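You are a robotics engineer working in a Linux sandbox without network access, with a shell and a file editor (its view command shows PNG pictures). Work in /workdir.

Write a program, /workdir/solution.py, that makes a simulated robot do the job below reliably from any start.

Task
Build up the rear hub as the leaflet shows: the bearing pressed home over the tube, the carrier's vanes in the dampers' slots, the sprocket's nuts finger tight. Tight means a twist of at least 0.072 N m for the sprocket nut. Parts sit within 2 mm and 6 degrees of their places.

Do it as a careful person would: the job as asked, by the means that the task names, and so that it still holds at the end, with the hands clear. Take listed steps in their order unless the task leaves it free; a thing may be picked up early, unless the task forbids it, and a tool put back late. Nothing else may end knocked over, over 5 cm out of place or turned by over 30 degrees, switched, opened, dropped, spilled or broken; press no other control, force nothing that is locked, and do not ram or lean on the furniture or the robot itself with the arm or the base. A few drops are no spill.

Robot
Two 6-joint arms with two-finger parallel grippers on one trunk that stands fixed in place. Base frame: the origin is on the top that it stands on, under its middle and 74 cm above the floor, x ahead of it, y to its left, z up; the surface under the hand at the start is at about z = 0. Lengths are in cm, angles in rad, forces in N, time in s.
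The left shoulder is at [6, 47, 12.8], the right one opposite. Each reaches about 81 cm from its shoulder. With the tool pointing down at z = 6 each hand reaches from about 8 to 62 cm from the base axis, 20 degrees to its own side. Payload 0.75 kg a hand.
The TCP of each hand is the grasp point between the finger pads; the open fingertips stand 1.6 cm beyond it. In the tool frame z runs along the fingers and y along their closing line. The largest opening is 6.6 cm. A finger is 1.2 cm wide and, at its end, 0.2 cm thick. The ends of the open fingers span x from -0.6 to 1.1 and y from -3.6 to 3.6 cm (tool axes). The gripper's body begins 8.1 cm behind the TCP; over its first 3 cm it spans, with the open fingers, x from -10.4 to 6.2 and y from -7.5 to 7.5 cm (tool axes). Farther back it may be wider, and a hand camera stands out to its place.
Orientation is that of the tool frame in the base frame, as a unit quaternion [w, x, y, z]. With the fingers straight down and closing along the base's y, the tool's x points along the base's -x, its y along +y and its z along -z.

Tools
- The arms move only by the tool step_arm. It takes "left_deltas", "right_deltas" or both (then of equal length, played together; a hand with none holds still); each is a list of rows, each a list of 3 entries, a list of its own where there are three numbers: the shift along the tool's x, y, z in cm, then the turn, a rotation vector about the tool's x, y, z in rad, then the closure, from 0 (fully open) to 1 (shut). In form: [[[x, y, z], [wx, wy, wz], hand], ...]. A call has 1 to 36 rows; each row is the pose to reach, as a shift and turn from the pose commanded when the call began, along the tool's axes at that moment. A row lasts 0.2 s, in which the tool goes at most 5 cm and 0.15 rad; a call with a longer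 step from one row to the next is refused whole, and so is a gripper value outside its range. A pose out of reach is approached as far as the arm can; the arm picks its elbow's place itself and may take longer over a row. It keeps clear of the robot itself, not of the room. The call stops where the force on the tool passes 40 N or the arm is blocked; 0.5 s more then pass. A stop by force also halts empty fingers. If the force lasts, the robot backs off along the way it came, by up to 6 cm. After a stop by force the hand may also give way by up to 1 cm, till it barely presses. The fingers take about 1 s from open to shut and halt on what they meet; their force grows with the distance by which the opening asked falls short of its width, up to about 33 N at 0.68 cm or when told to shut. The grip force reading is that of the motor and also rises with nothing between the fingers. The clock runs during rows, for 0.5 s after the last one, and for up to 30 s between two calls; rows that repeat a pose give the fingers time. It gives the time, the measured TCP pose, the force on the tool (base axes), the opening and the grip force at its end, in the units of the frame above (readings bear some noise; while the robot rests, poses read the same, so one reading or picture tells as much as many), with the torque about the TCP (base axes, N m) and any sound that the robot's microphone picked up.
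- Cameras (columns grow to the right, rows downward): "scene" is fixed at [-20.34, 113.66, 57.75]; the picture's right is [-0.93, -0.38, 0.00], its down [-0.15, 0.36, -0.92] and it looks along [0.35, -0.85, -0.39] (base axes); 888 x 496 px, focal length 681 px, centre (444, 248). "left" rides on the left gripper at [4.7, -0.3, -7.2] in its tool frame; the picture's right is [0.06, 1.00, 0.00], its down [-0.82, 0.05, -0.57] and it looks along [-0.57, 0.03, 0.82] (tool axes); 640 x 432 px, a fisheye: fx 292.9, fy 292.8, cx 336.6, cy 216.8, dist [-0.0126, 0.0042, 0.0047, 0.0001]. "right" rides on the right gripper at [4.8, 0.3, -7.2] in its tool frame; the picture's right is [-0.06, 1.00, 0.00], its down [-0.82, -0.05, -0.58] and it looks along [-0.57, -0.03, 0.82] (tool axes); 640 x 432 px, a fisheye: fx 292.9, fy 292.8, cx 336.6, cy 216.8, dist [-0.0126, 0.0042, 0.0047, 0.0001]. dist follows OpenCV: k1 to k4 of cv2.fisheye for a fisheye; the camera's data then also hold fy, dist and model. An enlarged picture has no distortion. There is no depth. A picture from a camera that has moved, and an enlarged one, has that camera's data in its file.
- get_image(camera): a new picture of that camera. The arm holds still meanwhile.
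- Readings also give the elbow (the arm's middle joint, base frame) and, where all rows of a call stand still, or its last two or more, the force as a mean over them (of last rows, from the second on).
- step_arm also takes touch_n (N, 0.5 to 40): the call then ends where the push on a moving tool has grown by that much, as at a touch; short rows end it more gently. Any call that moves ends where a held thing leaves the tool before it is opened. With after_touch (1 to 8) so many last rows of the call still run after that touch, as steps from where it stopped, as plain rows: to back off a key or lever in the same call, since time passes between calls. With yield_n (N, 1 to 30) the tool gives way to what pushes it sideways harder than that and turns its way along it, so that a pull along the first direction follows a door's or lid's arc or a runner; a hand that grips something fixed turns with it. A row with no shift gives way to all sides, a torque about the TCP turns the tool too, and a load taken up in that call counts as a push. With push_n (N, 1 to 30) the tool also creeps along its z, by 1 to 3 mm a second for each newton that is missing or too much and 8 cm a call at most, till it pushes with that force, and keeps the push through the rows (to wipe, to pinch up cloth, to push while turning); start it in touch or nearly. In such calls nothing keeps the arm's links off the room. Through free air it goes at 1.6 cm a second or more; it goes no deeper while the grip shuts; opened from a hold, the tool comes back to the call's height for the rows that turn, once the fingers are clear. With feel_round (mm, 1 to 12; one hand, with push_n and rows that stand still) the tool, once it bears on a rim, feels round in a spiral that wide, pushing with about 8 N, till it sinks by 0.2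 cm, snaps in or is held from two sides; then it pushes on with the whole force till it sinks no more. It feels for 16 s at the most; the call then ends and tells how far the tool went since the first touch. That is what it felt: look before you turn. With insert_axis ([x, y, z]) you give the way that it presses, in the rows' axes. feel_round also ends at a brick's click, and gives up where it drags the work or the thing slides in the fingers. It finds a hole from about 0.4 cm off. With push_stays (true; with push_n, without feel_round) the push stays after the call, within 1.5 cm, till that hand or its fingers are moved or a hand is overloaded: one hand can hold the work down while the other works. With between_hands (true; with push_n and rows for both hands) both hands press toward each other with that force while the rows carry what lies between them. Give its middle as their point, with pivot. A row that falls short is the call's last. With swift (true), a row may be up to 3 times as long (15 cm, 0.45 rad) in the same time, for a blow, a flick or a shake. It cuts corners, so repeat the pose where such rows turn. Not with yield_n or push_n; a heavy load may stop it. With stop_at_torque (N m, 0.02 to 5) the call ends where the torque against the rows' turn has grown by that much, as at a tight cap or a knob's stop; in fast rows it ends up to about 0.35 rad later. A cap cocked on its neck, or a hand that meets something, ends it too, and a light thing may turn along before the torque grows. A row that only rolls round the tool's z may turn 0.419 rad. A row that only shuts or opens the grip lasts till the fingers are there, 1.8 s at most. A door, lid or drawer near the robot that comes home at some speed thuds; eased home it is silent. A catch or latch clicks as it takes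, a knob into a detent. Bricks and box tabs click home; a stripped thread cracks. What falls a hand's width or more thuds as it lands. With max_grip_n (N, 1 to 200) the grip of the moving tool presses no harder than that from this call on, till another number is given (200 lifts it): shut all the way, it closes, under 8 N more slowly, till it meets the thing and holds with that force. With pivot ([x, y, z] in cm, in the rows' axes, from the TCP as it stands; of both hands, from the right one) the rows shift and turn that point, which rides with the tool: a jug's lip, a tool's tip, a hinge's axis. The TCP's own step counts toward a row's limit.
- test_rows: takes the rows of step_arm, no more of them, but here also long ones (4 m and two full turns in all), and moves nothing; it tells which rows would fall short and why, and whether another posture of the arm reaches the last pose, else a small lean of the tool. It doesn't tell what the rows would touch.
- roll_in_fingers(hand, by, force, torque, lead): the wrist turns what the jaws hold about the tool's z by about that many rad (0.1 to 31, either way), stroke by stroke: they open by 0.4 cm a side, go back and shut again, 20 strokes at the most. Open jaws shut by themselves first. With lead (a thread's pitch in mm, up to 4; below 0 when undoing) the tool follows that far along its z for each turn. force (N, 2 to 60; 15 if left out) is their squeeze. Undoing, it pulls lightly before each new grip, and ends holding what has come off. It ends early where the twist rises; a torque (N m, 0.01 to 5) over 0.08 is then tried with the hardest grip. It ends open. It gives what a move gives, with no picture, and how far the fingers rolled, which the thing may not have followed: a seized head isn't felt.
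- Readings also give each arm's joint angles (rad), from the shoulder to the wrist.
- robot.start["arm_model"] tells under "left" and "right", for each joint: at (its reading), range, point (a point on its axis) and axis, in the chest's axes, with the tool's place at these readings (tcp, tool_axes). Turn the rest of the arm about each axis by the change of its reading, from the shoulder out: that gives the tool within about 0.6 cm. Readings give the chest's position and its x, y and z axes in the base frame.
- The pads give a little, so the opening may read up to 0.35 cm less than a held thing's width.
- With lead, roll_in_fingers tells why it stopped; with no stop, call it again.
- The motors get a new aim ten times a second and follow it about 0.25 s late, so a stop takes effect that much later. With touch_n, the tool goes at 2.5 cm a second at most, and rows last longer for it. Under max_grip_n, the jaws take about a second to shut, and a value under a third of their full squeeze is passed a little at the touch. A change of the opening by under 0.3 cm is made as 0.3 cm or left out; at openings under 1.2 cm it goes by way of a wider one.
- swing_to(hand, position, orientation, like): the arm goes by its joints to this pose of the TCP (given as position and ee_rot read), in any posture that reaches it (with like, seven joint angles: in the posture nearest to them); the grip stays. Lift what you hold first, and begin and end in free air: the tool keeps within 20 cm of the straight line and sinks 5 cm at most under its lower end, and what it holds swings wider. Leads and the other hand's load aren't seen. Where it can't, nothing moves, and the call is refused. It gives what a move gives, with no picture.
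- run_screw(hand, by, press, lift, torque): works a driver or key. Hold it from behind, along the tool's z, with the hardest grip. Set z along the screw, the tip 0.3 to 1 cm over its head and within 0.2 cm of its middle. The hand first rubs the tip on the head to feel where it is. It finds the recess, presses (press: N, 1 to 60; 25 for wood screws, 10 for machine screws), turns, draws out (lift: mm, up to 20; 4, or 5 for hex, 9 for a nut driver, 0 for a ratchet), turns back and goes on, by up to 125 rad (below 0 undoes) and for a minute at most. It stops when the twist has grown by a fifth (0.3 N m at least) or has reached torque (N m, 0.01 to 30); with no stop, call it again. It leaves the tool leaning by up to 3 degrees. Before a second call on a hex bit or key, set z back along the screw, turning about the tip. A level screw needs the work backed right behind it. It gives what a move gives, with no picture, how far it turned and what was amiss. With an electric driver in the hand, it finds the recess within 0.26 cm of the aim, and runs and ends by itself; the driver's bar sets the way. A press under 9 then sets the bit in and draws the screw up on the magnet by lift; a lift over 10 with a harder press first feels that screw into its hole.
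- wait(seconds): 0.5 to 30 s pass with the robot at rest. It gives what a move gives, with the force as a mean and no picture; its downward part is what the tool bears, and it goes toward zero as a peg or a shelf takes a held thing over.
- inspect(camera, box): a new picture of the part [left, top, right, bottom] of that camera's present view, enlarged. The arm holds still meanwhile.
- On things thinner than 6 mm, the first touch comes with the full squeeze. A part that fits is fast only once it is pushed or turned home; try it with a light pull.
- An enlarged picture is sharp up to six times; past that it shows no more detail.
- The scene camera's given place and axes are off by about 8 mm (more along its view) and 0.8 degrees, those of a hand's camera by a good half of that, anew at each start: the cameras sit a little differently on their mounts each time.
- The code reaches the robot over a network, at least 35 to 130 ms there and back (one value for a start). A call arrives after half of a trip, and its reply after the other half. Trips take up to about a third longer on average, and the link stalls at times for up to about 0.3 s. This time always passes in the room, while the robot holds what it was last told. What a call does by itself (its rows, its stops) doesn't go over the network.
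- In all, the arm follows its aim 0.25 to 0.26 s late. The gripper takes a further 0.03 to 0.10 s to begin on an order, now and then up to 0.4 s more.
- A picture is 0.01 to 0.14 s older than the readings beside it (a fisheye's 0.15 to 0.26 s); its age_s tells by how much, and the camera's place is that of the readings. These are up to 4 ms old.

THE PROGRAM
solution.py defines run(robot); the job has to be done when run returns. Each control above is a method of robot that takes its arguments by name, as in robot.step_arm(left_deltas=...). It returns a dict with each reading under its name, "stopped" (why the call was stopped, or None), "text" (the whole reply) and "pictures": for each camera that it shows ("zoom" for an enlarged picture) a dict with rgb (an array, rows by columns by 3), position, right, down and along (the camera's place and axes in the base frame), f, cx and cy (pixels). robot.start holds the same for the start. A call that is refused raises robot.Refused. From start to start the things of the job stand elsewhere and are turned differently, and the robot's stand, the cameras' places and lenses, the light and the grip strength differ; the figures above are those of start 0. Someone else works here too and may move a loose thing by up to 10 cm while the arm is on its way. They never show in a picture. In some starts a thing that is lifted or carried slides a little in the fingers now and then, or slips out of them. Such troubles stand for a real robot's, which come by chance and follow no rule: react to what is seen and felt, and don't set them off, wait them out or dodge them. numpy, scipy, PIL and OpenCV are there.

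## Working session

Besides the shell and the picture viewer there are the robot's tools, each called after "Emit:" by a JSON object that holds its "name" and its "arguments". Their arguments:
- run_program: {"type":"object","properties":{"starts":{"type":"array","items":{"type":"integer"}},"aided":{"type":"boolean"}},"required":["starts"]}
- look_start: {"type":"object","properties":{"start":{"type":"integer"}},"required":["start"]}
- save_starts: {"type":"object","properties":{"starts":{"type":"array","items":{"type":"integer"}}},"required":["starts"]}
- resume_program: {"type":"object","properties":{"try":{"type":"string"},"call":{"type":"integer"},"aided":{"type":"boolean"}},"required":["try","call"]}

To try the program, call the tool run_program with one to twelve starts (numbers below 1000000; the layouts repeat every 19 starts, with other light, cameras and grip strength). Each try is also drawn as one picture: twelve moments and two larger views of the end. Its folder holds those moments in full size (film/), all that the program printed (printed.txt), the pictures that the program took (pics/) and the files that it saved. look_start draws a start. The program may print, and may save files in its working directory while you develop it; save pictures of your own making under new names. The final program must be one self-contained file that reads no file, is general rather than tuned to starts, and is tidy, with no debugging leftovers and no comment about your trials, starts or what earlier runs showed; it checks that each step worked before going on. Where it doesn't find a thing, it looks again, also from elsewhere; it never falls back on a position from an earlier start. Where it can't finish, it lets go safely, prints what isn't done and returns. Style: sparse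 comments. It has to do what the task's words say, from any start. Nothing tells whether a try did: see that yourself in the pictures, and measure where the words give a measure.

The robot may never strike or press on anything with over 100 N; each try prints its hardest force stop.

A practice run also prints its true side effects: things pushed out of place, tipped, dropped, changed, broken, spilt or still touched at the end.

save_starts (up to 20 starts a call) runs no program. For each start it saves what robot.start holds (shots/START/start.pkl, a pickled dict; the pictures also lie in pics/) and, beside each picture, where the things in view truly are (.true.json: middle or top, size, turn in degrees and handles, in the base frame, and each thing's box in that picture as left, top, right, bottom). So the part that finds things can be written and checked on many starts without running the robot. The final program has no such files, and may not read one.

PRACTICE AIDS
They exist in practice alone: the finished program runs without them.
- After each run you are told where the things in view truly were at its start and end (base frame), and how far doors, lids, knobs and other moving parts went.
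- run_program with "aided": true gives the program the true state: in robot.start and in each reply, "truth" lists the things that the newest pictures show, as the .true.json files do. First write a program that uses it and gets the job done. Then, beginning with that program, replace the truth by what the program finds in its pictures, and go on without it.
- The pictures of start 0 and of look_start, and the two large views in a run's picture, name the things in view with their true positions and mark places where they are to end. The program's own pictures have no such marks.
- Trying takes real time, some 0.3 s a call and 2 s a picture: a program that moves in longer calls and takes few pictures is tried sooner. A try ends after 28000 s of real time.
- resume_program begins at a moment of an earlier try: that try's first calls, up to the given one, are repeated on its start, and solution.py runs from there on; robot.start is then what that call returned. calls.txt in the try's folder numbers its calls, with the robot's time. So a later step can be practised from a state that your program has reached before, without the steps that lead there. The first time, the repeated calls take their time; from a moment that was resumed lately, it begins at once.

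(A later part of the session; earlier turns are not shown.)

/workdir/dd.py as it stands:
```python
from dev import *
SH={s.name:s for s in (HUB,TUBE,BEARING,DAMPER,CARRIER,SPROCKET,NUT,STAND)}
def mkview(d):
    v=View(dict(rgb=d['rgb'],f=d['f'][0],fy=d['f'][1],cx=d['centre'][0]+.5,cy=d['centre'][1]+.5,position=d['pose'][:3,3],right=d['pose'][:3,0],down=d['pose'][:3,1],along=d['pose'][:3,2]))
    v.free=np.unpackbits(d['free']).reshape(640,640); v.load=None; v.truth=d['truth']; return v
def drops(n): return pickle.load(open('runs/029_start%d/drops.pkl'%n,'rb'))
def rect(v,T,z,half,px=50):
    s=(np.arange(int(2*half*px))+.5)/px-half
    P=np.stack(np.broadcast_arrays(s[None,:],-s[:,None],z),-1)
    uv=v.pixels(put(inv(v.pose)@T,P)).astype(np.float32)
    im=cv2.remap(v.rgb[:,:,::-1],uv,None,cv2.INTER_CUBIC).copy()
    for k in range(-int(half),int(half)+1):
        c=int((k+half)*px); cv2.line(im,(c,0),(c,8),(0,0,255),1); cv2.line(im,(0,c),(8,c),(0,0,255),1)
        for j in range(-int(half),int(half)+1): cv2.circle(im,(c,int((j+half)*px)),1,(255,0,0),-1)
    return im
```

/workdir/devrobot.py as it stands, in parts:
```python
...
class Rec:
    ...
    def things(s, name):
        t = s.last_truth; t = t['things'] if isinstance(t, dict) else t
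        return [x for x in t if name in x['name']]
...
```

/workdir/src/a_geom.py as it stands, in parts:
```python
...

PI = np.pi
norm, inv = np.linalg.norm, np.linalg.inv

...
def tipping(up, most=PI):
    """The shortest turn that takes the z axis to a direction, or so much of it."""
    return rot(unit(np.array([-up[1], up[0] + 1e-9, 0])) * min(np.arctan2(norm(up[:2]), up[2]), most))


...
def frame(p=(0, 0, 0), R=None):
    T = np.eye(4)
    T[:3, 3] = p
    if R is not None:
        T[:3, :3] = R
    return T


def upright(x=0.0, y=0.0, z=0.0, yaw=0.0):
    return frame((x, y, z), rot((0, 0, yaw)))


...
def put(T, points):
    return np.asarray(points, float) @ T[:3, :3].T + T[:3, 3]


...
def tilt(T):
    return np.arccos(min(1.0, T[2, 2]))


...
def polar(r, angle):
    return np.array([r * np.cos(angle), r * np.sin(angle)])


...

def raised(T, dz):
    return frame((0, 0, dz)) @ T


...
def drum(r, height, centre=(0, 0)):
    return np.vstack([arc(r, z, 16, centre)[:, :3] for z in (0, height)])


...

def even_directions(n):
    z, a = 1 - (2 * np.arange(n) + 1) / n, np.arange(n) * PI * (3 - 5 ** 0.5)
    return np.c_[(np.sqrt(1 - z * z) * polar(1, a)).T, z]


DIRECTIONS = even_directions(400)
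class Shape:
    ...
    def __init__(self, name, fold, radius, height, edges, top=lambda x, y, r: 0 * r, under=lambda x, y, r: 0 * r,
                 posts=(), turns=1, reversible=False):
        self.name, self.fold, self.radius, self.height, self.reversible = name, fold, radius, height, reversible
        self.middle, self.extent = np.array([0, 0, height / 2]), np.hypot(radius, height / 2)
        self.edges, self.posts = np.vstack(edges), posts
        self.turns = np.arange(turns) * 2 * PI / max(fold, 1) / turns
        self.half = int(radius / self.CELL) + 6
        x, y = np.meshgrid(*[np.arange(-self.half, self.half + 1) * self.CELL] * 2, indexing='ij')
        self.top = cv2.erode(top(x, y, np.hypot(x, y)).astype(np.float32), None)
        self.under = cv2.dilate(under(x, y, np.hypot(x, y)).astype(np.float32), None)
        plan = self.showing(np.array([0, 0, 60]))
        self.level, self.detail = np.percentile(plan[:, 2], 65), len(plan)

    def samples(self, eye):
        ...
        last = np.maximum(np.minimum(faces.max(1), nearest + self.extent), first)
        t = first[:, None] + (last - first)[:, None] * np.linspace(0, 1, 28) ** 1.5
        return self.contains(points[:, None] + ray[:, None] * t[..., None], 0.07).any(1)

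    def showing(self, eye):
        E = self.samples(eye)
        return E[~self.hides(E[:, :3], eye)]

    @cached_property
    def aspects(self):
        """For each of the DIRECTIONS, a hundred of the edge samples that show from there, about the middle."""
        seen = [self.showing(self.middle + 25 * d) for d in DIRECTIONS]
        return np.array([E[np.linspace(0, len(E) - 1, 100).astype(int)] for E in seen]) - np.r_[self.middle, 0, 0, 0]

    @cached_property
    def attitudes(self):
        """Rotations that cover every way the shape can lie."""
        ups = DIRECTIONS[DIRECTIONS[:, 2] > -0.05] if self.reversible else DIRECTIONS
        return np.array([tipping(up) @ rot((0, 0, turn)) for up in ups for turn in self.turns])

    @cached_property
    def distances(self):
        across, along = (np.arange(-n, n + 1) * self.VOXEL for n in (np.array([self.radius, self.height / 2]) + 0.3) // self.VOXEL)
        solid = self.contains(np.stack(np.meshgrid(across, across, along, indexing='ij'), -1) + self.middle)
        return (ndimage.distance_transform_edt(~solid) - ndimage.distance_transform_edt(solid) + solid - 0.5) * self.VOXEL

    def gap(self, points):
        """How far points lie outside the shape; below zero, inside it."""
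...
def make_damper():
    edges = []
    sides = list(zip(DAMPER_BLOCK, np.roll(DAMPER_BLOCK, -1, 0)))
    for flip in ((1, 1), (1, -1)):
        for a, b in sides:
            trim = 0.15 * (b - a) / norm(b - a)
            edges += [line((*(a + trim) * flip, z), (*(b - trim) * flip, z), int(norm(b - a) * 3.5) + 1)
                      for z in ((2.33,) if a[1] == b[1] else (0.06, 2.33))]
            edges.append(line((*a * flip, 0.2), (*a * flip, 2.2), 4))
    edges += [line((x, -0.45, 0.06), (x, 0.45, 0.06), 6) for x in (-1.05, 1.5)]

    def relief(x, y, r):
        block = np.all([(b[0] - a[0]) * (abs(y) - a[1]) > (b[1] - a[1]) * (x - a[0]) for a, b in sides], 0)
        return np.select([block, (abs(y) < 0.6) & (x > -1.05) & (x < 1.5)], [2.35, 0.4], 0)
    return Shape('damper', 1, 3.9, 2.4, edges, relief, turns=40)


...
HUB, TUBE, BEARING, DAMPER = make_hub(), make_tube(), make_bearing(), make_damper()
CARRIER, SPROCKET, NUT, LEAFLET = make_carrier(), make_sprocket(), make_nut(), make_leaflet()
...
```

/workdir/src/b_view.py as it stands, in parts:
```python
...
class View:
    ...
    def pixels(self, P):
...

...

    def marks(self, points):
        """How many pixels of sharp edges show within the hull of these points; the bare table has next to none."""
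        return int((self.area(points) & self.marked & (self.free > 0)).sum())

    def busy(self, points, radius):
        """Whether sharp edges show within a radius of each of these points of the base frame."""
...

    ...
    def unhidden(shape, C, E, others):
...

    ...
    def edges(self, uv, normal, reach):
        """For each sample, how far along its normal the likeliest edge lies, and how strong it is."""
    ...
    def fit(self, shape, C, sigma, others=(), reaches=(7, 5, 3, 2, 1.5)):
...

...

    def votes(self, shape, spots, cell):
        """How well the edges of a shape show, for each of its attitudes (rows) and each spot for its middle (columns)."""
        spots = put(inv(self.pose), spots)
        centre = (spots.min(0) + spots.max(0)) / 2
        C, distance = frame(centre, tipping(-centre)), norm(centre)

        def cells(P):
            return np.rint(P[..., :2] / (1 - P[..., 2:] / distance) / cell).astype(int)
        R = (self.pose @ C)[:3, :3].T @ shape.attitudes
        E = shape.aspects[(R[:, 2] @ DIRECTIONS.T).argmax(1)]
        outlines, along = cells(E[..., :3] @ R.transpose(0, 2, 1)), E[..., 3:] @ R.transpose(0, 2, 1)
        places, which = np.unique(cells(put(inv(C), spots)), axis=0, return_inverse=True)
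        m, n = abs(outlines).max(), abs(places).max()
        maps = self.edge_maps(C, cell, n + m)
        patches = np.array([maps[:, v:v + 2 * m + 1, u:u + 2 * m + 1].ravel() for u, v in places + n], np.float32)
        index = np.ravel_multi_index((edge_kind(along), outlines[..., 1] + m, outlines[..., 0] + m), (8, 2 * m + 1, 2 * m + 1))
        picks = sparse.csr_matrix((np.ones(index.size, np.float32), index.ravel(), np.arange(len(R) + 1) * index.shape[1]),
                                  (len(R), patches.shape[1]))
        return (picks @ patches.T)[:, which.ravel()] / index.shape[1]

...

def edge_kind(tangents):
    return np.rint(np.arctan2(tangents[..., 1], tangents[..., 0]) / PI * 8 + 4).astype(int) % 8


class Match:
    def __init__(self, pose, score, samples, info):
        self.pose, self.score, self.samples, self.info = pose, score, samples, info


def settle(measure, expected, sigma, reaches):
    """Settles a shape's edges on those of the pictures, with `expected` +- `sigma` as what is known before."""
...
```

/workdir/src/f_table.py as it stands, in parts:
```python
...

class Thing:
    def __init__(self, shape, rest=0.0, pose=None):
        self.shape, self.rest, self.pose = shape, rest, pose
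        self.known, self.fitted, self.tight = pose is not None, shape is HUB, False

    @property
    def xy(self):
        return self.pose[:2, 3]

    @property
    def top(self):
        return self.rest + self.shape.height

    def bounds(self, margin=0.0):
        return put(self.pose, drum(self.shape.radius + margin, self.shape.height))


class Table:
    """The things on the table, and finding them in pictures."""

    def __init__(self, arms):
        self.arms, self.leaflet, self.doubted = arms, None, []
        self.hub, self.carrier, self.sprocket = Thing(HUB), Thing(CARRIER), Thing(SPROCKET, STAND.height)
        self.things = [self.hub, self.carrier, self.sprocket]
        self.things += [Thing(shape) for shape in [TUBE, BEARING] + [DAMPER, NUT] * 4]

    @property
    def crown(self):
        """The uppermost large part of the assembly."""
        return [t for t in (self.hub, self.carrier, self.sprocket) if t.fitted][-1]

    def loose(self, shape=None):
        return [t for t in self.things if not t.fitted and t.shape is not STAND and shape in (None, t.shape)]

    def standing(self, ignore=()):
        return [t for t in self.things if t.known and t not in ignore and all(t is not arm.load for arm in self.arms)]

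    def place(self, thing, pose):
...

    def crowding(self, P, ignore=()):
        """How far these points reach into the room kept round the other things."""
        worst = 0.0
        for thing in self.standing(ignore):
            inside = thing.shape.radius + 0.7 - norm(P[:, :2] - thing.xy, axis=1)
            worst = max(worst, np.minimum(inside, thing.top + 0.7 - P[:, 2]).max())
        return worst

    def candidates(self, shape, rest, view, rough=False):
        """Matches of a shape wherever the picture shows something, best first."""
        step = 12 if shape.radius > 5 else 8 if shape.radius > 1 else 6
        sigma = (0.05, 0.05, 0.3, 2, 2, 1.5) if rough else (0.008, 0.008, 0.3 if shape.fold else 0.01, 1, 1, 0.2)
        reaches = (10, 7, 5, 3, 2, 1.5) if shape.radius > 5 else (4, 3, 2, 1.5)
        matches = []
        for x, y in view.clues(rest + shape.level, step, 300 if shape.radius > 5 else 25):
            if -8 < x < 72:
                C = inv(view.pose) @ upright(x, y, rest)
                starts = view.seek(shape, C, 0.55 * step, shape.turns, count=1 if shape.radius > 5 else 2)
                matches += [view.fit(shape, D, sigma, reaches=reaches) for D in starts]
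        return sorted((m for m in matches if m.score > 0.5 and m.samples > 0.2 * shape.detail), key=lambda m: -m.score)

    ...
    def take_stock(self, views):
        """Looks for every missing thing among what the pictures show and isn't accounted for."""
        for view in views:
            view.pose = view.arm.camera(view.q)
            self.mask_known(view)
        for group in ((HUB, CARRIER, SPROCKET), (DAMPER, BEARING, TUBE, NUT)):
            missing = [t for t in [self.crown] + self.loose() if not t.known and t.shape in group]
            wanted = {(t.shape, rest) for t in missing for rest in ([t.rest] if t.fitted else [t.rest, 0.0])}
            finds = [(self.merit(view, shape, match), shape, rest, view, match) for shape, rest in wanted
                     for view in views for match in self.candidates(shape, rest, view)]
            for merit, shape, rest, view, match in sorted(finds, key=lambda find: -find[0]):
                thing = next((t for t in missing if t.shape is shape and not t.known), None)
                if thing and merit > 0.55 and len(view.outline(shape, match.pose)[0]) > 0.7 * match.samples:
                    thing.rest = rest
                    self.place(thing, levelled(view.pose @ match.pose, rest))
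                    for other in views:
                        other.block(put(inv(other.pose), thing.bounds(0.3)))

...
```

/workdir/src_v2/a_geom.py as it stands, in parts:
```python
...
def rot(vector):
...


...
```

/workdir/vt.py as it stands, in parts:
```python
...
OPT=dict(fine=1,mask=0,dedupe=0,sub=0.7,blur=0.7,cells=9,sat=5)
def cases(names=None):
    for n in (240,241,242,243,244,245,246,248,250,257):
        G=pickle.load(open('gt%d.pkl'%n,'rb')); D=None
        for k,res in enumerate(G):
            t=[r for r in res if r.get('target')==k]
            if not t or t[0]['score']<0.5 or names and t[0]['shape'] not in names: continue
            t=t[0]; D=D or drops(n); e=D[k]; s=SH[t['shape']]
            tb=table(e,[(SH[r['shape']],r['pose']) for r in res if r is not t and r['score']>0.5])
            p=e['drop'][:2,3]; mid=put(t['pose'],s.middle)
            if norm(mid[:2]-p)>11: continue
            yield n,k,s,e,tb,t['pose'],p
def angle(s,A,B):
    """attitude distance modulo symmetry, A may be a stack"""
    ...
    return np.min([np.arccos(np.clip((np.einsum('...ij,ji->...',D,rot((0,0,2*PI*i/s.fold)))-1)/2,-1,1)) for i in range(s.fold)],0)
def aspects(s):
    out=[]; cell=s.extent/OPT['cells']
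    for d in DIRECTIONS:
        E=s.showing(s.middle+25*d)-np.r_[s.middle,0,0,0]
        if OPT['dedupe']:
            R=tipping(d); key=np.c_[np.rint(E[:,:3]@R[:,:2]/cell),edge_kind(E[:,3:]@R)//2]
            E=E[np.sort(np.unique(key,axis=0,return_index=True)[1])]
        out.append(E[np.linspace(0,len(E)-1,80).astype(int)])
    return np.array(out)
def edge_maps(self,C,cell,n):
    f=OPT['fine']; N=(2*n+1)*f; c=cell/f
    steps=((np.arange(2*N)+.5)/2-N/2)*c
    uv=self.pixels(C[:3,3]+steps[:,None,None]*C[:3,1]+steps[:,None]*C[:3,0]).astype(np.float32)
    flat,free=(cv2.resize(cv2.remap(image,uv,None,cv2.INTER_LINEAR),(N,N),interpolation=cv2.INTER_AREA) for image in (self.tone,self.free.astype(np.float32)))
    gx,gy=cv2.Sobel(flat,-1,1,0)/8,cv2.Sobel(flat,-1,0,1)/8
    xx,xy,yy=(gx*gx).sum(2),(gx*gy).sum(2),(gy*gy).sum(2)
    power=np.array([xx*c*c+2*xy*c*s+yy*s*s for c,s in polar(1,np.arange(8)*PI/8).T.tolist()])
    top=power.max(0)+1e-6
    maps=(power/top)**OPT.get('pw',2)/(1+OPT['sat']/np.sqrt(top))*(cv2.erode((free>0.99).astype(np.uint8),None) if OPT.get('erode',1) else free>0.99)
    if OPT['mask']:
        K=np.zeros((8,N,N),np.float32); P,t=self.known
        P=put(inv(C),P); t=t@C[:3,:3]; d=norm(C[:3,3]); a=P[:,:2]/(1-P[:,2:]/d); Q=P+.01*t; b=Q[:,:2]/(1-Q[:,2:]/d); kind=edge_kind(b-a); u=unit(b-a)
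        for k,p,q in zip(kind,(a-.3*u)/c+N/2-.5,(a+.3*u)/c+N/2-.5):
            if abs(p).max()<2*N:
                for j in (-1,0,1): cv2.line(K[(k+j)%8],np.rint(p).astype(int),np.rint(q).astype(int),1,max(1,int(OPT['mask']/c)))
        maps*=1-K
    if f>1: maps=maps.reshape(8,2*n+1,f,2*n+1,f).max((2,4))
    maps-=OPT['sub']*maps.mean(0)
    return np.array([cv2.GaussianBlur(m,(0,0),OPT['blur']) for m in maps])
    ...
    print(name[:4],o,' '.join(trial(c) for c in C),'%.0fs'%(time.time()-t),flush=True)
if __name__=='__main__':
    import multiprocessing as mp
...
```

```bash
cd /workdir
python3 - <<'E'
s=open('src/a_geom.py').read()
a=s.index('    @cached_property\n    def aspects'); b=s.index('    @cached_property\n    def attitudes')
s=s[:a]+'''    @cached_property
    def aspects(self):
        """For each of the DIRECTIONS, evenly spread samples of the edges that show from there, about the middle."""
        aspects = []
        for direction in DIRECTIONS:
            E, plane = self.showing(self.middle + 25 * direction) - np.r_[self.middle, 0, 0, 0], tipping(direction)[:, :2]
            keys = np.c_[np.rint(E[:, :3] @ plane / self.grain), edge_kind(E[:, 3:] @ plane) // 2]
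            distinct = np.unique(keys, axis=0, return_index=True)[1]
            aspects.append(E[distinct[np.linspace(0, len(distinct) - 1, 80).astype(int)]])
        return np.array(aspects)

'''+s[b:]
s=s.replace("        self.edges, self.posts = np.vstack(edges), posts\n","        self.edges, self.posts, self.grain = np.vstack(edges), posts, max(self.extent / 9, 0.14)\n")
s=s.replace("for up in ups for turn in self.turns])","for up in ups for turn in self.turns[::1 + (len(self.turns) > 3)]])")
s=s.replace("edges, relief, turns=40)","edges, relief, turns=48)")
s=s.replace('''def even_directions(n):''','''def edge_kind(tangents):
    """Which of eight directions an edge runs in."""
    return np.rint(np.arctan2(tangents[..., 1], tangents[..., 0]) / PI * 8 + 4).astype(int) % 8


def even_directions(n):''')
s=s.replace('''def raised(T, dz):
    return frame((0, 0, dz)) @ T
''','''def raised(T, dz, along=UP):
    return frame(dz * along) @ T
''').replace("PI = np.pi\n","PI, UP = np.pi, np.array([0.0, 0.0, 1.0])\n")
open('src/a_geom.py','w').write(s)

s=open('src/b_view.py').read()
a=s.index('def edge_kind'); b=s.index('class Match')
s=s[:a]+s[b:]
a=s.index('    def edge_maps('); b=s.index('class Match')
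s=s[:a]+'''    def edge_maps(self, C, cell, n, fine=1):
        """How clearly an edge of each of eight directions shows, over a square of the plane of C."""
        size = (2 * n + 1) * fine
        steps = (np.arange(2 * size) + 0.5 - size) * cell / fine / 2
        uv = self.pixels(C[:3, 3] + steps[:, None, None] * C[:3, 1] + steps[:, None] * C[:3, 0]).astype(np.float32)
        flat, free = (cv2.resize(cv2.remap(image, uv, None, cv2.INTER_LINEAR), (size, size), interpolation=cv2.INTER_AREA)
                      for image in (self.tone, self.free.astype(np.float32)))
        gx, gy = cv2.Sobel(flat, -1, 1, 0) / 8, cv2.Sobel(flat, -1, 0, 1) / 8
        xx, xy, yy = (gx * gx).sum(2), (gx * gy).sum(2), (gy * gy).sum(2)
        power = np.array([xx * c * c + 2 * xy * c * s + yy * s * s for c, s in polar(1, np.arange(8) * PI / 8).T.tolist()])
        top = power.max(0) + 1e-6
        maps = (power / top) ** 2 / (1 + 5 / np.sqrt(top)) * (free > 0.99)
        maps = maps.reshape(8, 2 * n + 1, fine, 2 * n + 1, fine).max((2, 4))
        return np.array([cv2.GaussianBlur(m, (0, 0), 0.7) for m in maps - 0.7 * maps.mean(0)])


'''+s[b:]
s=s.replace("def votes(self, shape, spots, cell):","def votes(self, shape, spots):").replace("/ distance) / cell).astype(int)","/ distance) / shape.grain).astype(int)").replace("maps = self.edge_maps(C, cell, n + m)\n        patches","maps = self.edge_maps(C, shape.grain, n + m, 3)\n        patches")
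s=s.replace('''    def marks(self''','''    def rule_out(self, shape, C, others):
        """Masks the edges of a known shape, so that no other can claim them."""
        E = self.unhidden(shape, C, shape.samples(inv(C)[:3, 3]), others)
        dashes = put(C, E[:, None, :3] + E[:, None, 3:] * np.array([[-1], [1]]) * min(0.3, shape.radius / 8))
        cv2.polylines(self.free, np.rint(self.pixels(dashes)).clip(-3000, 3000).astype(np.int32), False, 0, 3)

    def marks(self''')
open('src/b_view.py','w').write(s)

s=open('src/f_table.py').read()
a=s.index('class Thing'); b=s.index('class Table')
s=s[:a]+'''class Thing:
    """A part. Unless it is `askew` it stands upright at the height `rest`; once `dropped` it may lie any way."""

    def __init__(self, shape, rest=0.0, pose=None):
        self.shape, self.rest, self.pose = shape, rest, pose
        self.known, self.fitted = pose is not None, shape is HUB
        self.askew = self.dropped = self.tight = False

    @property
    def middle(self):
        return put(self.pose, self.shape.middle)

    @property
    def xy(self):
        return self.middle[:2]

    @property
    def points(self):
        return put(self.pose, self.shape.edges[:, :3])

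    @property
    def top(self):
        return self.points[:, 2].max() if self.askew else self.rest + self.shape.height

    def bounds(self, margin=0.0):
        return put(self.pose, drum(self.shape.radius + margin, self.shape.height + 2 * margin * self.askew)
                   - UP * margin * self.askew)

    def gap(self, points):
        return self.shape.gap(put(inv(self.pose), points))

    def lose(self, pose):
        self.pose, self.rest, self.dropped = pose, 0.0, True
        self.known = self.fitted = self.askew = False


'''+s[b:]
a=s.index('    def crowding('); b=s.index('    def candidates(')
s=s[:a]+'''    def near(self, points, within, ignore=()):
        return [t for t in self.standing(ignore) if norm(points - t.middle, axis=-1).min() < t.shape.extent + within]

    def gap(self, points, ignore=(), most=1.2):
        """How far each of these points lies from the nearest thing."""
        return np.min([np.full(len(points), most)] + [t.gap(points) for t in self.near(points, most, ignore)], 0)

'''+s[b:]
s=s.replace("if not t.known and t.shape in group]","if not (t.known or t.dropped) and t.shape in group]")
s+='''
    def guesses(self, shape, views, centre, spread):
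        """Rough poses of a shape that lies any way on the table or on other things, likeliest first."""
        steps = np.arange(-spread, spread, shape.grain)
        heights = steps + centre[2]
        heights = heights[(heights > min(shape.radius, shape.height / 2) - 0.3) & (heights < 11 + shape.extent)]
        spots = np.stack(np.meshgrid(steps + centre[0], steps + centre[1], heights), -1).reshape(-1, 3)
        spots = spots[sum(view.busy(spots, 0.7 * shape.extent + 0.2) for view in views) >= 2]
        if not len(spots):
            return []
        room = np.minimum(self.gap(spots, most=shape.extent + 0.3), spots[:, 2])
        spots = spots[(room > -0.45) & (room < shape.extent + 0.3)]
        tiles, found = ((spots - centre + spread) // max(4, 1.8 * shape.extent)) @ (1, 100, 10000), []
        for some in (spots[tiles == tile] for tile in np.unique(tiles)):
            votes = sum(view.votes(shape, some) for view in views)
            for _ in range(10):
                i, j = np.unravel_index(votes.argmax(), votes.shape)
                found.append((votes[i, j], frame(some[j], shape.attitudes[i]) @ frame(-shape.middle)))
                alike = (shape.attitudes * shape.attitudes[i]).sum((1, 2)) > 2.88
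                votes[np.ix_(alike, norm(some - some[j], axis=1) < 3 * shape.grain)] = -1
        return [pose for _, pose in sorted(found, key=lambda find: -find[0])[:60]]

    def judge(self, shape, views, pose):
        """Fits a shape to several pictures at once; returns how well it shows and rests there, and its pose."""
        others = [[(t.shape, inv(view.pose) @ t.pose) for t in self.near(pose[:3, 3], shape.extent + 5)] for view in views]
        grain = shape.grain * views[0].f[0] / norm(views[0].pose[:3, 3] - pose[:3, 3])

        def measure(T, reach):
            return np.vstack([view.measure(shape, inv(view.pose) @ T, own, reach) for view, own in zip(views, others)])
        sigma = (0.15, 0.15, 0.15 if shape.fold else 0.01, 0.5, 0.5, 0.5)
        pose = settle(measure, pose, sigma, np.geomspace(min(max(1.3 * grain, 6), 20), 3, 6)).pose
        matches = [view.fit(shape, inv(view.pose) @ pose, (0.01,) * 3 + (0.08,) * 3, own, (3, 2, 1.5))
                   for view, own in zip(views, others)]
        whole = sum(len(shape.showing(put(inv(pose), view.pose[:3, 3]))) for view in views)
        seen = sum(m.samples for m in matches) + 1
        points = put(pose, shape.edges[:, :3])
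        room = np.minimum(self.gap(points), points[:, 2]).min()
        score = sum(m.score * m.samples for m in matches) / seen
        return (score - 0.25) * (seen / whole) ** 0.3 - 0.5 * max(abs(room) - 0.3, 0), pose

    def identify(self, shape, views, centre, spread, hints=()):
        """The best (merit, pose) of a shape near a place, in pictures taken from around it."""
        for view in views:
            around = [(t.shape, inv(view.pose) @ t.pose) for t in self.near(centre, spread + shape.extent + 3)]
            for other, C in around:
                covers = [entry for entry in around if entry[1] is not C]
                match = view.fit(other, C, (0.003,) * 3 + (0.1,) * 3, covers, (3, 2, 1.5))
                view.rule_out(other, match.pose if match.score > 0.3 else C, covers)
        poses = [*hints, *self.guesses(shape, views, centre, spread)]
        return sorted((self.judge(shape, views, pose) for pose in poses), key=lambda find: -find[0])
'''
open('src/f_table.py','w').write(s)
E
cat > ev.py <<'E'
from dd import *
import sys,time
exec(open('vt.py').read().split("def cases")[1].split("def aspects")[0].join(['def cases','']))
def table(e,extra):
    tb=Table([]); tb.things=[]
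    for nm,p,f in e['known']:
        t=Thing(SH[nm],p[2,3],p); t.fitted=f; tb.things.append(t)
    for s,p in extra: t=Thing(s,0,p); t.askew=True; tb.things.append(t)
    return tb
def run(i):
    n,k,s,e,tb,T,p=CASES[i]; V=[mkview(d) for d in e['views'][:3]]; t=time.time()
    R=tb.identify(s,V,np.r_[p,4],12)
    ok=[norm(put(P,s.middle)-put(T,s.middle))<0.5 and angle(s,P,T)<(0.6 if s is NUT else 0.2) for m,P in R]
    g=next((m for (m,P),o in zip(R,ok) if o),-9); b=next(((m,norm(put(P,s.middle)-put(T,s.middle)),np.degrees(angle(s,P,T))) for (m,P),o in zip(R,ok) if not o),(-9,0,0))
    far=next((m for m,P in R if norm(put(P,s.middle)-put(T,s.middle))>max(1,s.extent/2)),-9)
    return '%s %d:%d %s good %.2f x%d bad %.2f(%.1fcm %.0fdeg) far %.2f t%.0f %.0fs'%(s.name[:4],n,k,'OK ' if ok and ok[0] else 'BAD',g,sum(ok),*b,far,np.degrees(tilt(T)),time.time()-t)
if __name__=='__main__':
    import multiprocessing as mp
    CASES=list(cases(sys.argv[1:]))
    print('\n'.join(sorted(mp.Pool(2).map(run,range(len(CASES)),1))))
E
time python3 ev.py
```

```text
bear 240:2 OK  good 0.47 x5 bad 0.23(3.3cm 61deg) far 0.23 t53 7s
bear 241:4 OK  good 0.51 x12 bad 0.44(0.1cm 12deg) far 0.11 t1 7s
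bear 242:2 OK  good 0.53 x27 bad 0.37(0.1cm 12deg) far -0.07 t1 6s
bear 243:2 OK  good 0.58 x9 bad 0.20(0.3cm 27deg) far 0.15 t41 6s
bear 246:2 OK  good 0.58 x32 bad 0.29(0.3cm 21deg) far 0.20 t0 6s
bear 250:2 OK  good 0.53 x23 bad 0.35(0.2cm 12deg) far 0.08 t1 7s
bear 257:2 OK  good 0.61 x14 bad 0.34(0.3cm 25deg) far 0.20 t31 6s
carr 241:5 OK  good 0.38 x4 bad 0.15(0.0cm 23deg) far -0.06 t51 10s
carr 242:4 OK  good 0.41 x3 bad 0.22(0.1cm 30deg) far -0.13 t66 8s
carr 246:6 OK  good 0.49 x3 bad 0.09(0.9cm 11deg) far -0.85 t51 10s
carr 257:6 OK  good 0.46 x10 bad 0.22(0.1cm 21deg) far -0.02 t33 8s
damp 240:1 OK  good 0.34 x13 bad 0.23(0.1cm 178deg) far 0.05 t156 17s
damp 240:3 OK  good 0.40 x17 bad 0.34(0.1cm 180deg) far 0.04 t180 15s
damp 240:5 BAD good 0.18 x5 bad 0.18(1.2cm 42deg) far 0.05 t30 15s
damp 241:0 OK  good 0.36 x2 bad 0.31(0.0cm 179deg) far 0.05 t2 15s
damp 241:2 OK  good 0.40 x4 bad 0.33(0.0cm 180deg) far 0.09 t90 16s
damp 242:1 OK  good 0.37 x11 bad 0.28(0.2cm 175deg) far 0.07 t2 17s
damp 243:1 OK  good 0.40 x6 bad 0.38(0.1cm 178deg) far 0.09 t15 14s
damp 243:3 OK  good 0.57 x2 bad 0.47(0.0cm 180deg) far 0.05 t91 18s
damp 244:0 OK  good 0.45 x6 bad 0.37(0.1cm 180deg) far 0.09 t15 15s
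damp 245:3 OK  good 0.51 x3 bad 0.45(0.0cm 180deg) far 0.01 t40 19s
damp 245:4 OK  good 0.37 x7 bad 0.31(0.0cm 180deg) far 0.09 t2 21s
damp 246:1 OK  good 0.37 x5 bad 0.33(0.0cm 177deg) far 0.03 t15 16s
damp 246:3 OK  good 0.58 x3 bad 0.48(0.1cm 180deg) far 0.09 t91 17s
damp 246:5 OK  good 0.43 x11 bad 0.38(0.0cm 179deg) far 0.04 t8 19s
damp 248:3 OK  good 0.42 x8 bad 0.35(0.1cm 178deg) far 0.06 t1 18s
damp 250:1 OK  good 0.37 x5 bad 0.36(0.1cm 176deg) far -0.02 t14 15s
damp 250:3 OK  good 0.49 x11 bad 0.46(0.2cm 179deg) far 0.04 t1 18s
damp 257:1 OK  good 0.45 x13 bad 0.40(0.1cm 177deg) far 0.08 t1 13s
damp 257:5 OK  good 0.12 x8 bad 0.08(0.1cm 179deg) far -0.01 t10 12s
nut 240:4 OK  good 0.45 x21 bad 0.33(0.2cm 163deg) far -0.01 t5 9s
nut 241:3 OK  good 0.58 x10 bad 0.24(10.2cm 91deg) far 0.24 t172 11s
nut 242:3 OK  good 0.46 x12 bad 0.40(0.1cm 166deg) far 0.21 t3 11s
nut 243:4 OK  good 0.39 x3 bad 0.21(0.3cm 69deg) far 0.13 t97 11s
nut 244:3 OK  good 0.43 x4 bad 0.34(0.1cm 177deg) far 0.29 t97 11s
nut 245:0 OK  good 0.36 x20 bad 0.31(0.1cm 173deg) far 0.21 t86 14s
nut 245:1 OK  good 0.49 x26 bad 0.24(0.1cm 163deg) far 0.18 t28 15s
nut 245:2 OK  good 0.52 x14 bad 0.35(0.8cm 166deg) far 0.16 t0 15s
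nut 245:5 OK  good 0.47 x20 bad 0.30(0.9cm 165deg) far 0.29 t1 18s
nut 246:4 BAD good 0.28 x5 bad 0.30(0.1cm 175deg) far 0.12 t91 9s
nut 248:0 OK  good 0.48 x8 bad 0.32(0.4cm 160deg) far 0.04 t1 17s
nut 248:1 OK  good 0.44 x16 bad 0.27(0.9cm 10deg) far 0.20 t90 18s
nut 248:2 OK  good 0.45 x8 bad 0.26(1.3cm 77deg) far 0.26 t11 18s
nut 257:4 OK  good 0.52 x5 bad 0.32(0.4cm 158deg) far 0.30 t1 11s
tube 240:0 OK  good 0.40 x4 bad 0.19(1.1cm 28deg) far 0.12 t0 6s
tube 241:1 OK  good 0.34 x18 bad 0.22(0.2cm 13deg) far -0.01 t91 4s
tube 242:0 OK  good 0.27 x1 bad 0.12(0.9cm 22deg) far 0.06 t1 4s
tube 243:0 OK  good 0.40 x10 bad 0.23(0.1cm 12deg) far 0.03 t89 4s
tube 244:1 OK  good 0.39 x33 bad 0.12(15.6cm 60deg) far 0.12 t88 5s
tube 246:0 OK  good 0.48 x14 bad 0.28(0.2cm 22deg) far 0.07 t63 4s
tube 250:0 OK  good 0.30 x4 bad 0.16(0.8cm 19deg) far 0.12 t2 4s
tube 257:0 OK  good 0.41 x5 bad 0.26(0.5cm 24deg) far 0.13 t63 4s
real	5m12.705s
user	9m23.305s
sys	0m44.664s
```

```bash
cd /workdir && cat > t3.py <<'E'
from ev import *
import multiprocessing as mp
CASES=list(cases(['damper','nut']))
def run(i):
    n,k,s,e,tb,T,p=CASES[i]; V=[mkview(d) for d in e['views'][:3]]
    tb.guesses=lambda *a:[]; tb.identify(s,V,np.r_[p,4],12); out=[]
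    for P in (T,T@frame((0,0,s.height),rot((PI,0,0)))):
        m,P=max((tb.judge(s,V,P@upright(yaw=y)) for y in ((0,.52) if s is NUT else (0,))),key=lambda f:f[0])
        others=[[(t.shape,inv(v.pose)@t.pose) for t in tb.near(P[:3,3],s.extent+5)] for v in V]
        M=[v.fit(s,inv(v.pose)@P,(0.01,)*3+(0.08,)*3,o,(3,2,1.5)) for v,o in zip(V,others)]
        seen=sum(m.samples for m in M); out.append((sum(m.score*m.samples for m in M)/seen,seen))
    return s.name,s.detail,np.array(out)
R=mp.Pool(2).map(run,range(len(CASES)))
for nm in('damper','nut'):
  for base,pw in ((.25,0),(.25,.3),(.25,.5),(.25,1),(.35,1),(.45,1)):
    d=[np.diff(-(o[:,0]-base)*(o[:,1]/3/det)**pw)[0] for n,det,o in R if n==nm]
    print(nm,base,pw,np.sort(d).round(2))
E
python3 t3.py
```

```text
damper 0.25 0 [0.01 0.03 0.04 0.04 0.04 0.05 0.05 0.06 0.06 0.07 0.07 0.07 0.07 0.07 0.07 0.08 0.1  0.1  0.11]
damper 0.25 0.3 [0.02 0.03 0.05 0.05 0.05 0.05 0.05 0.06 0.06 0.07 0.07 0.07 0.07 0.07 0.08 0.08 0.09 0.1  0.11]
damper 0.25 0.5 [0.03 0.04 0.04 0.04 0.05 0.05 0.06 0.06 0.06 0.07 0.07 0.07 0.08 0.08 0.08 0.09 0.09 0.1  0.11]
damper 0.25 1 [0.01 0.02 0.04 0.04 0.06 0.06 0.06 0.06 0.07 0.07 0.08 0.09 0.09 0.09 0.09 0.09 0.09 0.11 0.11]
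damper 0.35 1 [0.02 0.03 0.03 0.03 0.05 0.05 0.05 0.05 0.06 0.06 0.07 0.08 0.08 0.08 0.08 0.09 0.09 0.1  0.1 ]
damper 0.45 1 [0.02 0.03 0.03 0.04 0.04 0.04 0.05 0.05 0.06 0.06 0.06 0.06 0.07 0.07 0.08 0.09 0.09 0.09 0.1 ]
nut 0.25 0 [-0.01  0.01  0.07  0.08  0.09  0.12  0.12  0.16  0.18  0.19  0.19  0.2   0.24  0.24]
nut 0.25 0.3 [-0.01  0.    0.05  0.07  0.1   0.14  0.16  0.16  0.18  0.18  0.18  0.19  0.2   0.24]
nut 0.25 0.5 [-0.02  0.    0.04  0.06  0.11  0.15  0.15  0.15  0.17  0.17  0.18  0.19  0.19  0.23]
nut 0.25 1 [-0.02 -0.01  0.01  0.05  0.09  0.13  0.14  0.14  0.15  0.16  0.17  0.18  0.21  0.21]
nut 0.35 1 [-0.01 -0.    0.02  0.05  0.11  0.12  0.12  0.13  0.14  0.15  0.15  0.15  0.18  0.19]
nut 0.45 1 [-0.01  0.    0.03  0.06  0.1   0.11  0.11  0.12  0.13  0.13  0.13  0.13  0.16  0.18]
```

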